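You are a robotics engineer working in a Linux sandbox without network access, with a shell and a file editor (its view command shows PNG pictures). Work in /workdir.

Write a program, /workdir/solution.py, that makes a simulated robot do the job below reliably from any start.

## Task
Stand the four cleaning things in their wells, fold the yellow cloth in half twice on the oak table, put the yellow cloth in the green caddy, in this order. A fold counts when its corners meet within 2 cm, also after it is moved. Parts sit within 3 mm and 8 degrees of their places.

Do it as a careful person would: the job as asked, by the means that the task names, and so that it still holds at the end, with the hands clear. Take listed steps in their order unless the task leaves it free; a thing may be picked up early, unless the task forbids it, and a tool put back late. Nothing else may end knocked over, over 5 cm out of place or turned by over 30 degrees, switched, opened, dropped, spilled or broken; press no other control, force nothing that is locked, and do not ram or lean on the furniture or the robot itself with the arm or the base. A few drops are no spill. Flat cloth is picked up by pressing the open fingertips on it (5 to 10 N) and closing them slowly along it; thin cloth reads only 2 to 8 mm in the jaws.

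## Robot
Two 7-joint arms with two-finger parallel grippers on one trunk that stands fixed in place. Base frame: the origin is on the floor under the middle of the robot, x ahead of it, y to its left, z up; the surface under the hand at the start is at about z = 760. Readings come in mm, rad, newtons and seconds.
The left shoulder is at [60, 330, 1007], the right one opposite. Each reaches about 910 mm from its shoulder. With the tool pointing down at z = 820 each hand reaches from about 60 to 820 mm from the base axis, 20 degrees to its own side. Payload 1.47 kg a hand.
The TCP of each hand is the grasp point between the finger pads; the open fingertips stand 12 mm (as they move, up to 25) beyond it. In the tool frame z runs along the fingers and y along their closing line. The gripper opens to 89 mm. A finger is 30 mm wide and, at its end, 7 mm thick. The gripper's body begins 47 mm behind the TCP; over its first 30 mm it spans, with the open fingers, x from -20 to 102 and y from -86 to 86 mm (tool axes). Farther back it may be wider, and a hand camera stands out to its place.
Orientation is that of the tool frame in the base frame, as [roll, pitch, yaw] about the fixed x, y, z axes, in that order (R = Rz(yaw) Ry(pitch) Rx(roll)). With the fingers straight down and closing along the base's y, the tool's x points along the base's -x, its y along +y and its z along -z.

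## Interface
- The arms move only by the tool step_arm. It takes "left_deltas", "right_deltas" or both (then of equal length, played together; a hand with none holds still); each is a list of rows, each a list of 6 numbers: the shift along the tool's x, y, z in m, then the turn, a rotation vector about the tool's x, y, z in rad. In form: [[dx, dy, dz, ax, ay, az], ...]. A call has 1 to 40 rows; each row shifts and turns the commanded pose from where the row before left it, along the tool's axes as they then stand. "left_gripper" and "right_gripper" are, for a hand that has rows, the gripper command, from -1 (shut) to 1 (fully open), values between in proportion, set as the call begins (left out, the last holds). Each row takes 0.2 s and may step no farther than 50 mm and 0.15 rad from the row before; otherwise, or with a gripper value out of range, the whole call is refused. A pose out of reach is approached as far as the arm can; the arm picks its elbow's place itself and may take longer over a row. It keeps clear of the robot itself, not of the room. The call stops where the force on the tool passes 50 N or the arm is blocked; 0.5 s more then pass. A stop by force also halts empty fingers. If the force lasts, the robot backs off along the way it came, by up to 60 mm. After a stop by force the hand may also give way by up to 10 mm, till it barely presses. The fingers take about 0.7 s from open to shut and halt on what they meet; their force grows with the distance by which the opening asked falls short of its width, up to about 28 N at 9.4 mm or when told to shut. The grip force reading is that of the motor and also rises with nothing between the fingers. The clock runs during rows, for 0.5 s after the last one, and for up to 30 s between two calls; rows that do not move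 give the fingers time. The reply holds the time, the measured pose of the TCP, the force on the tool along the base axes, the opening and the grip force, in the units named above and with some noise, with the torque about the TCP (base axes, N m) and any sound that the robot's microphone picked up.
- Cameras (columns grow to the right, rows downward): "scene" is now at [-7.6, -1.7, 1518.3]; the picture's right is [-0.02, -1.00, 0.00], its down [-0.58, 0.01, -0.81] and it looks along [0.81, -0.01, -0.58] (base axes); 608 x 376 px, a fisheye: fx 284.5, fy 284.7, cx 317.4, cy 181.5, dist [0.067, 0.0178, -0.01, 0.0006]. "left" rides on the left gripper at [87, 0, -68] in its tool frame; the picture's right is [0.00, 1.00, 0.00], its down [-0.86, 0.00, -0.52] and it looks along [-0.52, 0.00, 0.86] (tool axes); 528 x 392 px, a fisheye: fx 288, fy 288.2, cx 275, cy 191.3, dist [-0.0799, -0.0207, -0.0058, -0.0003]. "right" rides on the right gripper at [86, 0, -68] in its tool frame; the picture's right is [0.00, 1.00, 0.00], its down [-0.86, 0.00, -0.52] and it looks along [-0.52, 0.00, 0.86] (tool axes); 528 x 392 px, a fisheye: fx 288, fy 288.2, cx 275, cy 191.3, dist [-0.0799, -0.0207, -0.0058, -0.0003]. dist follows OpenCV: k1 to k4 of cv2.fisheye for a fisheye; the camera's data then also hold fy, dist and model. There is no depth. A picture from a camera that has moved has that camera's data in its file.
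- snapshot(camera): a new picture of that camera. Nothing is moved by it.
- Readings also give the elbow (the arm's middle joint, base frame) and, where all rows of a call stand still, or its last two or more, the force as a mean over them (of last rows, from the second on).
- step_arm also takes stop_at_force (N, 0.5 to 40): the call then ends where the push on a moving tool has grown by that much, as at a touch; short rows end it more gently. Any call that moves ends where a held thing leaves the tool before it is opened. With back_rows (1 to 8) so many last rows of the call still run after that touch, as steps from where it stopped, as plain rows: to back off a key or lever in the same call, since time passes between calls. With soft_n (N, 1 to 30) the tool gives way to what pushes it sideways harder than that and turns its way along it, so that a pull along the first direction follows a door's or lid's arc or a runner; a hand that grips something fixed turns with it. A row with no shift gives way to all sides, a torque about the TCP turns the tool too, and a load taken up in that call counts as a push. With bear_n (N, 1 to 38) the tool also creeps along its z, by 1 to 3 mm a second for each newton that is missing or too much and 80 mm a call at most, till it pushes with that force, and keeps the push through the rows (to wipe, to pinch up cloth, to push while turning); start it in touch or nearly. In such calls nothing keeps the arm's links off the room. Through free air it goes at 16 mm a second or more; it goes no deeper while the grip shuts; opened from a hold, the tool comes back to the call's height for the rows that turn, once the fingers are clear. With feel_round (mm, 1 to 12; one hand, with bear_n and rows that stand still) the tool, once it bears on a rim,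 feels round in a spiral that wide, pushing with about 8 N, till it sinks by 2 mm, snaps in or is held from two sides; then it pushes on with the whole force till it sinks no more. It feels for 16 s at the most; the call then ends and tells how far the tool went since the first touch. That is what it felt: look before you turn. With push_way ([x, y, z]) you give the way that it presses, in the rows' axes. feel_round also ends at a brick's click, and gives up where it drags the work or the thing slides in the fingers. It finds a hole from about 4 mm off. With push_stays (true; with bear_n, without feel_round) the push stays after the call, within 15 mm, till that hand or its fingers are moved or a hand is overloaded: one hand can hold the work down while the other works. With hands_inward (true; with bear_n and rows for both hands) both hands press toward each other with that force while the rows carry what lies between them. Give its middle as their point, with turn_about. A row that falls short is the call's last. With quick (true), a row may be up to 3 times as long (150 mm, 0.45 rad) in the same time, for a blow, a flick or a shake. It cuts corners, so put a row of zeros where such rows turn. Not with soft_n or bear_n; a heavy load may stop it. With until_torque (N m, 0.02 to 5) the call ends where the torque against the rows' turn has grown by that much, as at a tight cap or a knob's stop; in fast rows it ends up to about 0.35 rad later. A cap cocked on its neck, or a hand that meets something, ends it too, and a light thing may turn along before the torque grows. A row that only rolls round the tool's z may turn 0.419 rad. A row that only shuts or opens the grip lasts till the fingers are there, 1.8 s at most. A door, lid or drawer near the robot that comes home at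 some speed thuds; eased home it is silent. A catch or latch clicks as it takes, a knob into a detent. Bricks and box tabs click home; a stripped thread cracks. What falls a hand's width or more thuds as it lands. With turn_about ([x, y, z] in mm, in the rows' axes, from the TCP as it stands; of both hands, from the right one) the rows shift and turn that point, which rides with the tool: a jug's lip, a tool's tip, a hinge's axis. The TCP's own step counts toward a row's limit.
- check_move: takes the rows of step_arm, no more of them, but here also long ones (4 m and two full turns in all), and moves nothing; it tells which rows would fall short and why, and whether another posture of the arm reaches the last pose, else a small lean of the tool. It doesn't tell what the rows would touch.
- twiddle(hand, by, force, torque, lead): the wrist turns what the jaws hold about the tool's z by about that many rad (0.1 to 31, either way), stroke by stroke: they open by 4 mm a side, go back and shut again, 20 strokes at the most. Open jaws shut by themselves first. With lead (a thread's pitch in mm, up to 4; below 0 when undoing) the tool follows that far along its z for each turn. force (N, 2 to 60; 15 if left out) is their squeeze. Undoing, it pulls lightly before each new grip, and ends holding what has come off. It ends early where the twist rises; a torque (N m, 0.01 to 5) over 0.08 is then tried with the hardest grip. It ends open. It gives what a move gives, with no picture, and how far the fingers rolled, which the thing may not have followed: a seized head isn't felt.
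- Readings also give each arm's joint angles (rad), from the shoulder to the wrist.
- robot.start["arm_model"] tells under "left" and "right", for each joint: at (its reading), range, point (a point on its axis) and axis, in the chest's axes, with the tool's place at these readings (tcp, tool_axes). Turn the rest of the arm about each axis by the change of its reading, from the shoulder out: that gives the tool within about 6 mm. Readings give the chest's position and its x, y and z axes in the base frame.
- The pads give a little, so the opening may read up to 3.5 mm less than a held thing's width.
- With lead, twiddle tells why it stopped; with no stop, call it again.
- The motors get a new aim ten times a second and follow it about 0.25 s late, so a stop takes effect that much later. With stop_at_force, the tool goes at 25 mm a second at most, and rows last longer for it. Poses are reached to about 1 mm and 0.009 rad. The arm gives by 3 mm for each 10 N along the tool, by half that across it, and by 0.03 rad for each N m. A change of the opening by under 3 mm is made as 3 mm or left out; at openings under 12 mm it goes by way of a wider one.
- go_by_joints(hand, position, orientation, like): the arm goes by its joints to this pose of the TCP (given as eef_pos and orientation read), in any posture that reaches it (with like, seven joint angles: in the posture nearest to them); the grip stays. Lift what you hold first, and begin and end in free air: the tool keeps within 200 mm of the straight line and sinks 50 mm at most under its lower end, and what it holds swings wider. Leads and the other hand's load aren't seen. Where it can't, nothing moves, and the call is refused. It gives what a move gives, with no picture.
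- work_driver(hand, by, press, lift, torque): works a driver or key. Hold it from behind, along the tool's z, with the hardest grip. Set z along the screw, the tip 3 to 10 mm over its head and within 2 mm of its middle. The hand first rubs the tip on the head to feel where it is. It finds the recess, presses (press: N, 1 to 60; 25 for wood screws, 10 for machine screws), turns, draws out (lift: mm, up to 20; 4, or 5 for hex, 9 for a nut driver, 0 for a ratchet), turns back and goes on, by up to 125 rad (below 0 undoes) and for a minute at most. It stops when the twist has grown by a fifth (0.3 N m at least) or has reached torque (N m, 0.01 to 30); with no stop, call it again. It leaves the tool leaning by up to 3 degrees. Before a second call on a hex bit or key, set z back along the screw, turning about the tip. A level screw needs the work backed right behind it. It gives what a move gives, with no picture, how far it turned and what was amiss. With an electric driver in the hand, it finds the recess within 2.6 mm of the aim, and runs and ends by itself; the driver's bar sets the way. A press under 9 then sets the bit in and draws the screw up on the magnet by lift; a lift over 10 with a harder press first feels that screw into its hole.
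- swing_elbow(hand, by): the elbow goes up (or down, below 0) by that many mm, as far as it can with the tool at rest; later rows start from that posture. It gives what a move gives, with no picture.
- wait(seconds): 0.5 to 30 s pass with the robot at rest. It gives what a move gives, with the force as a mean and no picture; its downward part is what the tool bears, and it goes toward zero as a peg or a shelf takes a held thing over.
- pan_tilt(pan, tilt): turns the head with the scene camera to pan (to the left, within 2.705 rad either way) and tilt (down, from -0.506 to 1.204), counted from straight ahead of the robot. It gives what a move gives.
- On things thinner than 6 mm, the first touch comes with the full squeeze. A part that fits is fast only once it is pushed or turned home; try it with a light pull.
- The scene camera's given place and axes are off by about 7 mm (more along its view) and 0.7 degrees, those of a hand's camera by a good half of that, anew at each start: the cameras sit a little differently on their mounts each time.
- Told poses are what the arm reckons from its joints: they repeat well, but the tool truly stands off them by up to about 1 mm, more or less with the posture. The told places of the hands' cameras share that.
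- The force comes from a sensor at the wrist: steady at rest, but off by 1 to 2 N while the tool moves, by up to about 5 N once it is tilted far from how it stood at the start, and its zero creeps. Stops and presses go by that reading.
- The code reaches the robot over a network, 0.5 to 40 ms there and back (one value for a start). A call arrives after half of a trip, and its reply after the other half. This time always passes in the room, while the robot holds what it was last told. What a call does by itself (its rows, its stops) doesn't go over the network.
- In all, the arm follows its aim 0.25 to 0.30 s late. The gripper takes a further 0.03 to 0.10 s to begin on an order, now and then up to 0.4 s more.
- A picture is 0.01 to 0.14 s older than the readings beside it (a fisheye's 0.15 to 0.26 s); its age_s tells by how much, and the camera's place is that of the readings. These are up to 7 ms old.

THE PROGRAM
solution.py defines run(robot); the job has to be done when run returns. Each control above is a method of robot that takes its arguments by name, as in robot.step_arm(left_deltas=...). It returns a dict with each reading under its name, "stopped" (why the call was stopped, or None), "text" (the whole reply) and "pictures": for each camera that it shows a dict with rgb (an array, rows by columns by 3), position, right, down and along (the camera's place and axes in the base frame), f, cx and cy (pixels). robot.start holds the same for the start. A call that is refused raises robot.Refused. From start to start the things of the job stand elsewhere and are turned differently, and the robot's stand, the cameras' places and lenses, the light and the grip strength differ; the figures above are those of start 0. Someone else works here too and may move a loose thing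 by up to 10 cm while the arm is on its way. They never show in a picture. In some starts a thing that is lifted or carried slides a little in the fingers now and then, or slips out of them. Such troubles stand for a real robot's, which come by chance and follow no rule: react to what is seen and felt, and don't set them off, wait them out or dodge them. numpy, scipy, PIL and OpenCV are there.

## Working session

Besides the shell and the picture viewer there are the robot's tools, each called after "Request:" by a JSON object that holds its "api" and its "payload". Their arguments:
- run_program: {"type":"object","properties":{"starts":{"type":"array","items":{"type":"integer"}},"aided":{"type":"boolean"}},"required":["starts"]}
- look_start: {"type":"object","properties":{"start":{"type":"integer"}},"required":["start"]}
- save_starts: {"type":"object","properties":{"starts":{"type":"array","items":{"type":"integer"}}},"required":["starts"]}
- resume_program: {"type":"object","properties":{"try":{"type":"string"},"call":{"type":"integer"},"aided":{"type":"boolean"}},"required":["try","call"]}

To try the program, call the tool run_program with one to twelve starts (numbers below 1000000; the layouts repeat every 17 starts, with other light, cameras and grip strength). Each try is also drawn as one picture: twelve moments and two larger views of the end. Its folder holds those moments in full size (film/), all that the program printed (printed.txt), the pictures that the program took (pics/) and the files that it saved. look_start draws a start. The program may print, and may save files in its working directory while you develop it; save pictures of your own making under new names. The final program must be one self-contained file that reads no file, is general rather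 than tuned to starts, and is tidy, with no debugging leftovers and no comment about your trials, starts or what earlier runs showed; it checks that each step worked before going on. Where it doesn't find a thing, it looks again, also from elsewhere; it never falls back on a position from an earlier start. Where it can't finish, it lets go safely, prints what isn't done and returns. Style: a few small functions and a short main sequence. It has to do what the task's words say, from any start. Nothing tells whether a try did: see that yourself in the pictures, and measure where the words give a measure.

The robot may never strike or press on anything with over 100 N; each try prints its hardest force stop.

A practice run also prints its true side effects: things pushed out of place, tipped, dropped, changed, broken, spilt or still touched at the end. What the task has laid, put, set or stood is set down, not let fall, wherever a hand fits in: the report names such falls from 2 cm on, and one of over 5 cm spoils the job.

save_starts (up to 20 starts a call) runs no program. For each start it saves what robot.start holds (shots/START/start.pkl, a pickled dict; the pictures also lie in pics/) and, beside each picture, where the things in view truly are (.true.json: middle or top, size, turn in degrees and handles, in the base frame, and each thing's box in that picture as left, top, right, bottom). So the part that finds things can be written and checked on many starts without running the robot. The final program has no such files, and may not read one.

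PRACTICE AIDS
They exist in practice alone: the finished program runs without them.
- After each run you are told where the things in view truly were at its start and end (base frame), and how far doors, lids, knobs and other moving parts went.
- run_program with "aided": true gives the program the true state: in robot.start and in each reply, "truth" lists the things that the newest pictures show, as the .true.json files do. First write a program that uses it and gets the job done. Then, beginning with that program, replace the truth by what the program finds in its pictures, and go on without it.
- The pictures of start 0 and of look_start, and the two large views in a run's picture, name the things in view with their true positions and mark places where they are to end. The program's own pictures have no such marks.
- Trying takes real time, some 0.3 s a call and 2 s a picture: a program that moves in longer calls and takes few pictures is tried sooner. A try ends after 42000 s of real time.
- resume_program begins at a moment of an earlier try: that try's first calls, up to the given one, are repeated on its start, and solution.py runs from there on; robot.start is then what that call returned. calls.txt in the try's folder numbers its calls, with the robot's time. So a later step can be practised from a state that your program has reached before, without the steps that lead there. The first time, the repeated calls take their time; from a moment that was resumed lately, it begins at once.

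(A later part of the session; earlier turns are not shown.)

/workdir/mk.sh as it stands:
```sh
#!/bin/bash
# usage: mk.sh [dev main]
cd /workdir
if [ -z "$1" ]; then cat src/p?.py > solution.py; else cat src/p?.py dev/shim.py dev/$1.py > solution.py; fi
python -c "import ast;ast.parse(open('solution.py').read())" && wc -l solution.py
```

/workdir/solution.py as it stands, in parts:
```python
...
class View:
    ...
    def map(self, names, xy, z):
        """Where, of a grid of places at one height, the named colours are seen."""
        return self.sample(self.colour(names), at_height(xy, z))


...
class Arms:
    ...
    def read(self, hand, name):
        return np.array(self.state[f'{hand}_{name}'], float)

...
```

Request:
{"api": "run_program", "payload": {"starts": [168,165,154,144], "aided": true}}

```text
start 168: the program ran to its end; ended at 326 s after 190 calls; force stops 0; side effects: cc brush on the floor; picture: runs/083_start168/film.png
truly, at the start (base frame, mm): green caddy middle [571.0, 46.0, 773.0], turned -87.0 degrees; screen spray middle [623.0, 341.0, 818.0], turned 77.0 degrees; alcohol bottle middle [566.0, 255.0, 805.0], turned 153.0 degrees; swab tube middle [761.0, 267.0, 804.0], turned -140.0 degrees; lens brush middle [802.0, 322.0, 805.0], turned -115.0 degrees; yellow cloth middle [579.0, -235.0, 776.0], its own corners [[555.0, -160.0, 761.0], [535.0, -248.0, 761.0], [624.0, -362.0, 761.0], [650.0, -136.0, 761.0]], 29% lying open; green caddy top [573.0, 17.0, 764.0], turned -87.0 degrees
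truly, at the end (base frame, mm): green caddy middle [571.0, 46.0, 773.0], turned -87.0 degrees; screen spray middle [623.0, 341.0, 818.0], turned 77.0 degrees; alcohol bottle middle [566.0, 255.0, 805.0], turned 153.0 degrees; swab tube middle [761.0, 267.0, 804.0], turned -140.0 degrees; yellow cloth middle [579.0, -235.0, 776.0], its own corners [[555.0, -160.0, 761.0], [535.0, -248.0, 761.0], [624.0, -362.0, 761.0], [650.0, -136.0, 761.0]], 29% lying open; green caddy top [573.0, 17.0, 764.0], turned -87.0 degrees; cover screw middle [615.0, -738.0, 799.0], turned -94.0 degrees; fan tester switch middle [755.0, -42.0, 788.0], turned to -9.0 degrees (shut -9.0, open 9.0); cover screw middle [655.0, -741.0, 799.0], turned -94.0 degrees; fan tester middle [790.0, -50.0, 776.0], turned -90.0 degrees; parts dish middle [765.0, -590.0, 770.0], turned -90.0 degrees; mains connector middle [765.0, 74.0, 767.0], turned 0.0 degrees; brick cover middle [630.0, -815.0, 797.0], turned -94.0 degrees; fan tester battery middle [832.0, -50.0, 771.0], turned -90.0 degrees; current dial middle [877.0, 23.0, 825.0], turned to -0.0 degrees (shut 0.0, open 240.0); cross screwdriver middle [505.0, -830.0, 775.0], turned -88.0 degrees
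truly, parts that move: fan tester switch turns from -9 (shut) to 9 (open) degrees: -9 at the start, -9 to -9 on the way, -9 at the end; current dial turns from 0 (shut) to 240 (open) degrees: -0 at the start, -0 to -0 on the way, -0 at the end; load switch turns from -9 (shut) to 9 (open) degrees: -9 at the start, -9 to -9 on the way, -9 at the end; power block switch turns from -9 (shut) to 9 (open) degrees: -9 at the start, -9 to -9 on the way, -9 at the end
Not done: standing the cleaning things in their wells (the lens brush is nowhere to be seen).

start 165: the program ran to its end; ended at 346 s after 245 calls; force stops 0; side effects: none; picture: runs/083_start165/film.png
truly, at the start (base frame, mm): green caddy middle [568.0, -21.0, 773.0], turned -81.0 degrees; screen spray middle [751.0, 321.0, 818.0], turned 107.0 degrees; alcohol bottle middle [546.0, 352.0, 805.0], turned 34.0 degrees; swab tube middle [536.0, 206.0, 804.0], turned 127.0 degrees; lens brush middle [669.0, 215.0, 805.0], turned -100.0 degrees; yellow cloth middle [608.0, -329.0, 776.0], its own corners [[602.0, -260.0, 770.0], [571.0, -327.0, 761.0], [608.0, -451.0, 764.0], [700.0, -263.0, 761.0]], 27% lying open; green caddy top [573.0, -50.0, 764.0], turned -81.0 degrees; fan tester switch middle [755.0, -42.0, 788.0], turned to -9.0 degrees (shut -9.0, open 9.0)
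truly, at the end (base frame, mm): green caddy middle [569.0, -21.0, 773.0], turned -81.0 degrees; screen spray middle [620.0, 81.0, 822.0], turned 119.0 degrees; alcohol bottle middle [566.0, 73.0, 809.0], turned 0.0 degrees; swab tube middle [518.0, 65.0, 808.0], turned 149.0 degrees; lens brush middle [478.0, 59.0, 809.0], turned -113.0 degrees; yellow cloth middle [608.0, -329.0, 776.0], its own corners [[602.0, -260.0, 770.0], [571.0, -327.0, 761.0], [608.0, -451.0, 764.0], [700.0, -263.0, 761.0]], 27% lying open; oak table top [970.0, -420.0, 760.0], turned -90.0 degrees; green caddy top [574.0, -50.0, 764.0], turned -81.0 degrees; cover screw middle [615.0, -738.0, 799.0], turned -94.0 degrees; cover screw middle [655.0, -741.0, 799.0], turned -94.0 degrees; parts dish middle [765.0, -590.0, 770.0], turned -90.0 degrees; brick cover middle [630.0, -815.0, 797.0], turned -94.0 degrees; cross screwdriver middle [505.0, -830.0, 775.0], turned -88.0 degrees; grey power brick middle [630.0, -815.0, 777.0], turned -94.0 degrees; mains connector middle [765.0, 73.0, 767.0], turned 0.0 degrees; cover screw middle [605.0, -890.0, 799.0], turned -94.0 degrees
truly, parts that move: fan tester switch turns from -9 (shut) to 9 (open) degrees: -9 at the start, -9 to -9 on the way, -9 at the end; current dial turns from 0 (shut) to 240 (open) degrees: -0 at the start, -0 to -0 on the way, -0 at the end; load switch turns from -9 (shut) to 9 (open) degrees: -9 at the start, -9 to -9 on the way, -9 at the end; power block switch turns from -9 (shut) to 9 (open) degrees: -9 at the start, -9 to -9 on the way, -9 at the end
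Done.

start 154: the program ran to its end; ended at 331 s after 245 calls; force stops 0; side effects: none; picture: runs/083_start154/film.png
truly, at the start (base frame, mm): green caddy middle [561.0, 137.0, 773.0], turned 74.0 degrees; screen spray middle [745.0, 388.0, 818.0], turned -130.0 degrees; alcohol bottle middle [471.0, 366.0, 805.0], turned 39.0 degrees; swab tube middle [521.0, 478.0, 804.0], turned 45.0 degrees; lens brush middle [592.0, 329.0, 805.0], turned -108.0 degrees; yellow cloth middle [640.0, -189.0, 777.0], its own corners [[630.0, -119.0, 775.0], [603.0, -195.0, 761.0], [634.0, -328.0, 761.0], [720.0, -107.0, 761.0]], 31% lying open; green caddy top [569.0, 165.0, 764.0], turned 74.0 degrees
truly, at the end (base frame, mm): green caddy middle [561.0, 137.0, 773.0], turned 74.0 degrees; screen spray middle [471.0, 64.0, 822.0], turned -173.0 degrees; alcohol bottle middle [523.0, 50.0, 809.0], turned 11.0 degrees; swab tube middle [570.0, 36.0, 808.0], turned -4.0 degrees; lens brush middle [609.0, 24.0, 809.0], turned -128.0 degrees; yellow cloth middle [640.0, -189.0, 777.0], its own corners [[630.0, -119.0, 775.0], [603.0, -195.0, 761.0], [634.0, -328.0, 761.0], [720.0, -107.0, 761.0]], 31% lying open; oak table top [970.0, -320.0, 760.0], turned -90.0 degrees; green caddy top [569.0, 165.0, 764.0], turned 74.0 degrees; cover screw middle [615.0, -638.0, 799.0], turned -94.0 degrees; cover screw middle [655.0, -641.0, 799.0], turned -94.0 degrees; brick cover middle [630.0, -715.0, 797.0], turned -94.0 degrees; cross screwdriver middle [505.0, -730.0, 775.0], turned -88.0 degrees; grey power brick middle [630.0, -715.0, 777.0], turned -94.0 degrees; cover screw middle [605.0, -790.0, 799.0], turned -94.0 degrees; cover screw middle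 [644.0, -792.0, 799.0], turned -94.0 degrees; parts dish middle [765.0, -490.0, 770.0], turned -90.0 degrees
truly, parts that move: fan tester switch turns from -9 (shut) to 9 (open) degrees: -9 at the start, -9 to -9 on the way, -9 at the end; load switch turns from -9 (shut) to 9 (open) degrees: -9 at the start, -9 to -9 on the way, -9 at the end; current dial turns from 0 (shut) to 240 (open) degrees: -0 at the start, -0 to -0 on the way, -0 at the end
Done.

start 144: the program ran to its end; ended at 385 s after 262 calls; force stops 0; side effects: none; picture: runs/083_start144/film.png
truly, at the start (base frame, mm): green caddy middle [640.0, 100.0, 773.0], turned -86.0 degrees; screen spray middle [625.0, 379.0, 818.0], turned 126.0 degrees; alcohol bottle middle [735.0, 457.0, 805.0], turned -103.0 degrees; swab tube middle [537.0, 500.0, 804.0], turned 22.0 degrees; lens brush middle [742.0, 324.0, 805.0], turned -67.0 degrees; yellow cloth middle [684.0, -161.0, 776.0], its own corners [[696.0, -92.0, 765.0], [648.0, -161.0, 761.0], [686.0, -289.0, 767.0], [781.0, -112.0, 761.0]], 25% lying open; green caddy top [642.0, 71.0, 764.0], turned -86.0 degrees
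truly, at the end (base frame, mm): green caddy middle [640.0, 101.0, 773.0], turned -86.0 degrees; screen spray middle [700.0, 198.0, 822.0], turned 126.0 degrees; alcohol bottle middle [645.0, 196.0, 809.0], turned -126.0 degrees; swab tube middle [597.0, 193.0, 808.0], turned 5.0 degrees; lens brush middle [556.0, 189.0, 809.0], turned -82.0 degrees; yellow cloth middle [684.0, -161.0, 776.0], its own corners [[696.0, -92.0, 765.0], [648.0, -161.0, 761.0], [686.0, -289.0, 767.0], [781.0, -112.0, 761.0]], 25% lying open; oak table top [1020.0, -320.0, 760.0], turned -90.0 degrees; green caddy top [641.0, 72.0, 764.0], turned -86.0 degrees; cover screw middle [665.0, -638.0, 799.0], turned -94.0 degrees; cover screw middle [705.0, -641.0, 799.0], turned -94.0 degrees; cross screwdriver middle [555.0, -730.0, 775.0], turned -88.0 degrees; brick cover middle [680.0, -715.0, 797.0], turned -94.0 degrees; grey power brick middle [680.0, -715.0, 777.0], turned -94.0 degrees; cover screw middle [655.0, -790.0, 799.0], turned -94.0 degrees; cover screw middle [694.0, -792.0, 799.0], turned -94.0 degrees; parts dish middle [815.0, -490.0, 770.0], turned -90.0 degrees
truly, parts that move: fan tester switch turns from -9 (shut) to 9 (open) degrees: -9 at the start, -9 to -9 on the way, -9 at the end; current dial turns from 0 (shut) to 240 (open) degrees: -0 at the start, -0 to -0 on the way, -0 at the end; load switch turns from -9 (shut) to 9 (open) degrees: -9 at the start, -9 to -9 on the way, -9 at the end; power block switch turns from -9 (shut) to 9 (open) degrees: -9 at the start, -9 to -9 on the way, -9 at the end
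Done.
```

```bash
cd /workdir; for d in runs/083_*; do echo $d; grep -vE "shut|fit_mount|FINAL|in_well.*True|as much as was asked" $d/log.txt | cut -c1-130; done
```

```text
runs/083_start144
MOVED lens brush [-49.6, 25.5]
pick_item lens brush -> [0, '.'] T [736.0, 322.0, 966.0] 0 c 37 t 58.7
MOVED caddy [-24.0, -69.5]
   follow True [0.76, -1.8] -0.0
insert_item lens brush -> True T [555.0, 189.0, 809.0] 0 c 54 t 83.8
MOVED swab tube [-52.3, -54.5]
pick_item swab tube -> [0, '.'] T [537.0, 499.0, 965.0] 0 c 69 t 100.8
FORCED FAIL swab tube
set_down swab tube -> None T [640.0, 58.0, 808.0] 0 c 109 t 155.1
insert_item swab tube -> False T [640.0, 58.0, 808.0] 0 c 109 t 155.1
in_well swab tube -> False T [640.0, 58.0, 808.0] 0 c 112 t 157.9
locate swab tube -> [641.3, 57.7, 764.0] T [640.0, 58.0, 808.0] 0 c 121 t 172.0
pick_item swab tube -> [0, '.'] T [639.0, 58.0, 964.0] 0 c 130 t 186.7
insert_item swab tube -> True T [597.0, 193.0, 808.0] 0 c 139 t 200.6
MOVED alcohol bottle [67.2, 62.6]
locate alcohol bottle -> [735.2, 457.3, 760.0] T [735.0, 457.0, 805.0] 0 c 154 t 222.1
pick_item alcohol bottle -> [0, '.'] T [723.0, 452.0, 967.0] 1 c 163 t 238.7
MOVED caddy [93.9, -19.4]
   follow True [1.27, -1.29] -0.01
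insert_item alcohol bottle -> True T [645.0, 196.0, 809.0] 0 c 172 t 253.4
MOVED screen spray [-8.3, -93.9]
pick_item screen spray -> [0, '.'] T [625.0, 377.0, 980.0] 0 c 187 t 273.4
FORCED FAIL screen spray
set_down screen spray -> None T [643.0, 58.0, 822.0] 0 c 227 t 330.3
insert_item screen spray -> False T [643.0, 58.0, 822.0] 0 c 227 t 330.3
in_well screen spray -> False T [643.0, 58.0, 822.0] 0 c 230 t 332.9
locate screen spray -> [643.4, 57.8, 764.0] T [643.0, 58.0, 822.0] 0 c 239 t 346.8
pick_item screen spray -> [0, '.'] T [641.0, 59.0, 977.0] 0 c 248 t 361.5
insert_item screen spray -> True T [700.0, 198.0, 822.0] 0 c 257 t 375.5
stand_items -> None c 262 t 384.6
END t 384.6 wall 498
runs/083_start154
MOVED screen spray [-54.3, 20.4]
pick_item screen spray -> [0, '.'] T [725.0, 386.0, 979.0] 0 c 37 t 53.0
MOVED caddy [-61.7, -17.2]
   follow True [-0.72, 0.02] -0.01
insert_item screen spray -> True T [471.0, 64.0, 822.0] 0 c 46 t 67.9
MOVED alcohol bottle [54.1, 23.7]
pick_item alcohol bottle -> [0, '.'] T [470.0, 367.0, 965.0] 0 c 61 t 87.6
FORCED FAIL alcohol bottle
set_down alcohol bottle -> None T [572.0, 175.0, 809.0] 0 c 101 t 135.9
insert_item alcohol bottle -> False T [572.0, 175.0, 809.0] 0 c 101 t 135.9
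in_well alcohol bottle -> False T [572.0, 175.0, 809.0] 0 c 104 t 138.2
locate alcohol bottle -> [571.3, 174.7, 764.0] T [572.0, 175.0, 809.0] 0 c 113 t 151.9
pick_item alcohol bottle -> [0, '.'] T [571.0, 174.0, 966.0] 0 c 122 t 165.9
insert_item alcohol bottle -> True T [523.0, 50.0, 809.0] 0 c 131 t 178.4
MOVED swab tube [2.5, 83.8]
pick_item swab tube -> [0, '.'] T [521.0, 478.0, 964.0] 0 c 146 t 195.3
MOVED caddy [-61.3, 32.8]
   follow True [-3.38, 0.47] 0.01
insert_item swab tube -> True T [570.0, 36.0, 808.0] 0 c 155 t 209.5
MOVED lens brush [-52.3, -26.2]
pick_item lens brush -> [0, '.'] T [591.0, 331.0, 965.0] 0 c 170 t 226.2
FORCED FAIL lens brush
set_down lens brush -> None T [573.0, 176.0, 809.0] 0 c 210 t 279.5
insert_item lens brush -> False T [573.0, 176.0, 809.0] 0 c 210 t 279.5
in_well lens brush -> False T [573.0, 176.0, 809.0] 0 c 213 t 282.0
locate lens brush -> [572.4, 175.7, 764.0] T [573.0, 176.0, 809.0] 0 c 222 t 295.6
pick_item lens brush -> [0, '.'] T [572.0, 177.0, 966.0] 0 c 231 t 310.0
insert_item lens brush -> True T [609.0, 24.0, 809.0] 0 c 240 t 323.1
stand_items -> None c 245 t 331.2
END t 331.2 wall 431
runs/083_start165
MOVED lens brush [-7.2, -89.4]
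pick_item lens brush -> [0, '.'] T [669.0, 213.0, 965.0] 1 c 37 t 53.4
MOVED caddy [-33.8, -60.3]
   follow True [0.38, -1.89] 0.01
insert_item lens brush -> True T [477.0, 59.0, 809.0] 0 c 46 t 67.1
MOVED swab tube [-36.1, -55.4]
pick_item swab tube -> [0, '.'] T [537.0, 204.0, 965.0] 1 c 61 t 85.2
FORCED FAIL swab tube
set_down swab tube -> None T [575.0, -63.0, 808.0] 0 c 101 t 135.8
insert_item swab tube -> False T [575.0, -63.0, 808.0] 0 c 101 t 135.8
in_well swab tube -> False T [575.0, -63.0, 808.0] 0 c 104 t 138.8
locate swab tube -> [575.6, -65.0, 764.0] T [575.0, -63.0, 808.0] 0 c 113 t 152.4
pick_item swab tube -> [0, '.'] T [574.0, -65.0, 965.0] 1 c 122 t 167.0
insert_item swab tube -> True T [518.0, 65.0, 808.0] 0 c 131 t 181.0
MOVED alcohol bottle [-37.7, -69.6]
pick_item alcohol bottle -> [0, '.'] T [545.0, 351.0, 965.0] 1 c 146 t 199.7
MOVED caddy [-70.1, -14.5]
   follow True [-0.21, -1.41] 0.0
insert_item alcohol bottle -> True T [566.0, 73.0, 809.0] 0 c 155 t 216.2
MOVED screen spray [8.3, 63.4]
pick_item screen spray -> [0, '.'] T [728.0, 320.0, 980.0] 1 c 170 t 236.7
FORCED FAIL screen spray
set_down screen spray -> None T [577.0, -64.0, 822.0] 0 c 210 t 290.6
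insert_item screen spray -> False T [577.0, -64.0, 822.0] 0 c 210 t 290.6
in_well screen spray -> False T [577.0, -64.0, 822.0] 0 c 213 t 293.8
locate screen spray -> [577.5, -65.5, 764.0] T [577.0, -64.0, 822.0] 0 c 222 t 307.4
pick_item screen spray -> [0, '.'] T [577.0, -64.0, 978.0] 0 c 231 t 322.9
insert_item screen spray -> True T [620.0, 81.0, 822.0] 0 c 240 t 337.1
stand_items -> None c 245 t 345.7
END t 345.7 wall 453
runs/083_start168
MOVED lens brush [60.7, 48.3]
locate lens brush -> [802.7, 322.4, 760.0] T [802.0, 322.0, 805.0] 0 c 37 t 55.1
pick_item lens brush -> [0.3, '.'] T [784.0, 321.0, 965.0] 0 c 46 t 69.7
MOVED caddy [18.1, -95.9]
   follow True [1.3, -0.55] -0.0
   ! call 50 [] stopped in row 5 (left hand): the held thing left the tool; the commanded pose is now the measured one l[519.9, 88
insert_item lens brush -> False T [754.0, -303.0, 10.0] 89 c 56 t 80.0
in_well lens brush -> False T [754.0, -303.0, 10.0] 89 c 59 t 83.1
locate lens brush -> [777.4, -25.2, 760.0] T [754.0, -303.0, 10.0] 89 c 122 t 198.7
XX locate Failed('the lens brush is nowhere to be seen') line [684] l[612.1, -59.2, 1028.0] F[0.2, -0.7, 0.2] w0.0 r[539.9, -560.0
XX pick_item Failed('the lens brush is nowhere to be seen') line [695, 684] l[612.1, -59.2, 1028.0] F[0.2, -0.7, 0.2] w0.0 r[539.9
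XX stand_items Failed('the lens brush is nowhere to be seen') line [769, 758, 1455, 695, 684] l[612.1, -59.2, 1028.0] F[0.2, -0.7,
let_go -> None c 190 t 325.8
END t 325.8 wall 365
```

```bash
cd /workdir && ./mk.sh && python - <<'E'
import ast,re,collections
s=open('solution.py').read(); t=ast.parse(s)
defs=[n.name for n in ast.walk(t) if isinstance(n,(ast.FunctionDef,ast.ClassDef))]+[x.id for n in t.body if isinstance(n,ast.Assign) for y in n.targets for x in ast.walk(y) if isinstance(x,ast.Name)]
print('unused',[d for d in defs if len(re.findall(r'\b'+d+r'\b',s))<2])
print('longest',sorted(map(len,s.splitlines()))[-5:], 'open' , re.findall(r'\bopen\(|truth|print\(',s))
E
cp solution.py old/solution_084.py
```

```text
1335 solution.py
unused []
longest [128, 130, 131, 132, 135] open ['print(', 'print(']
```

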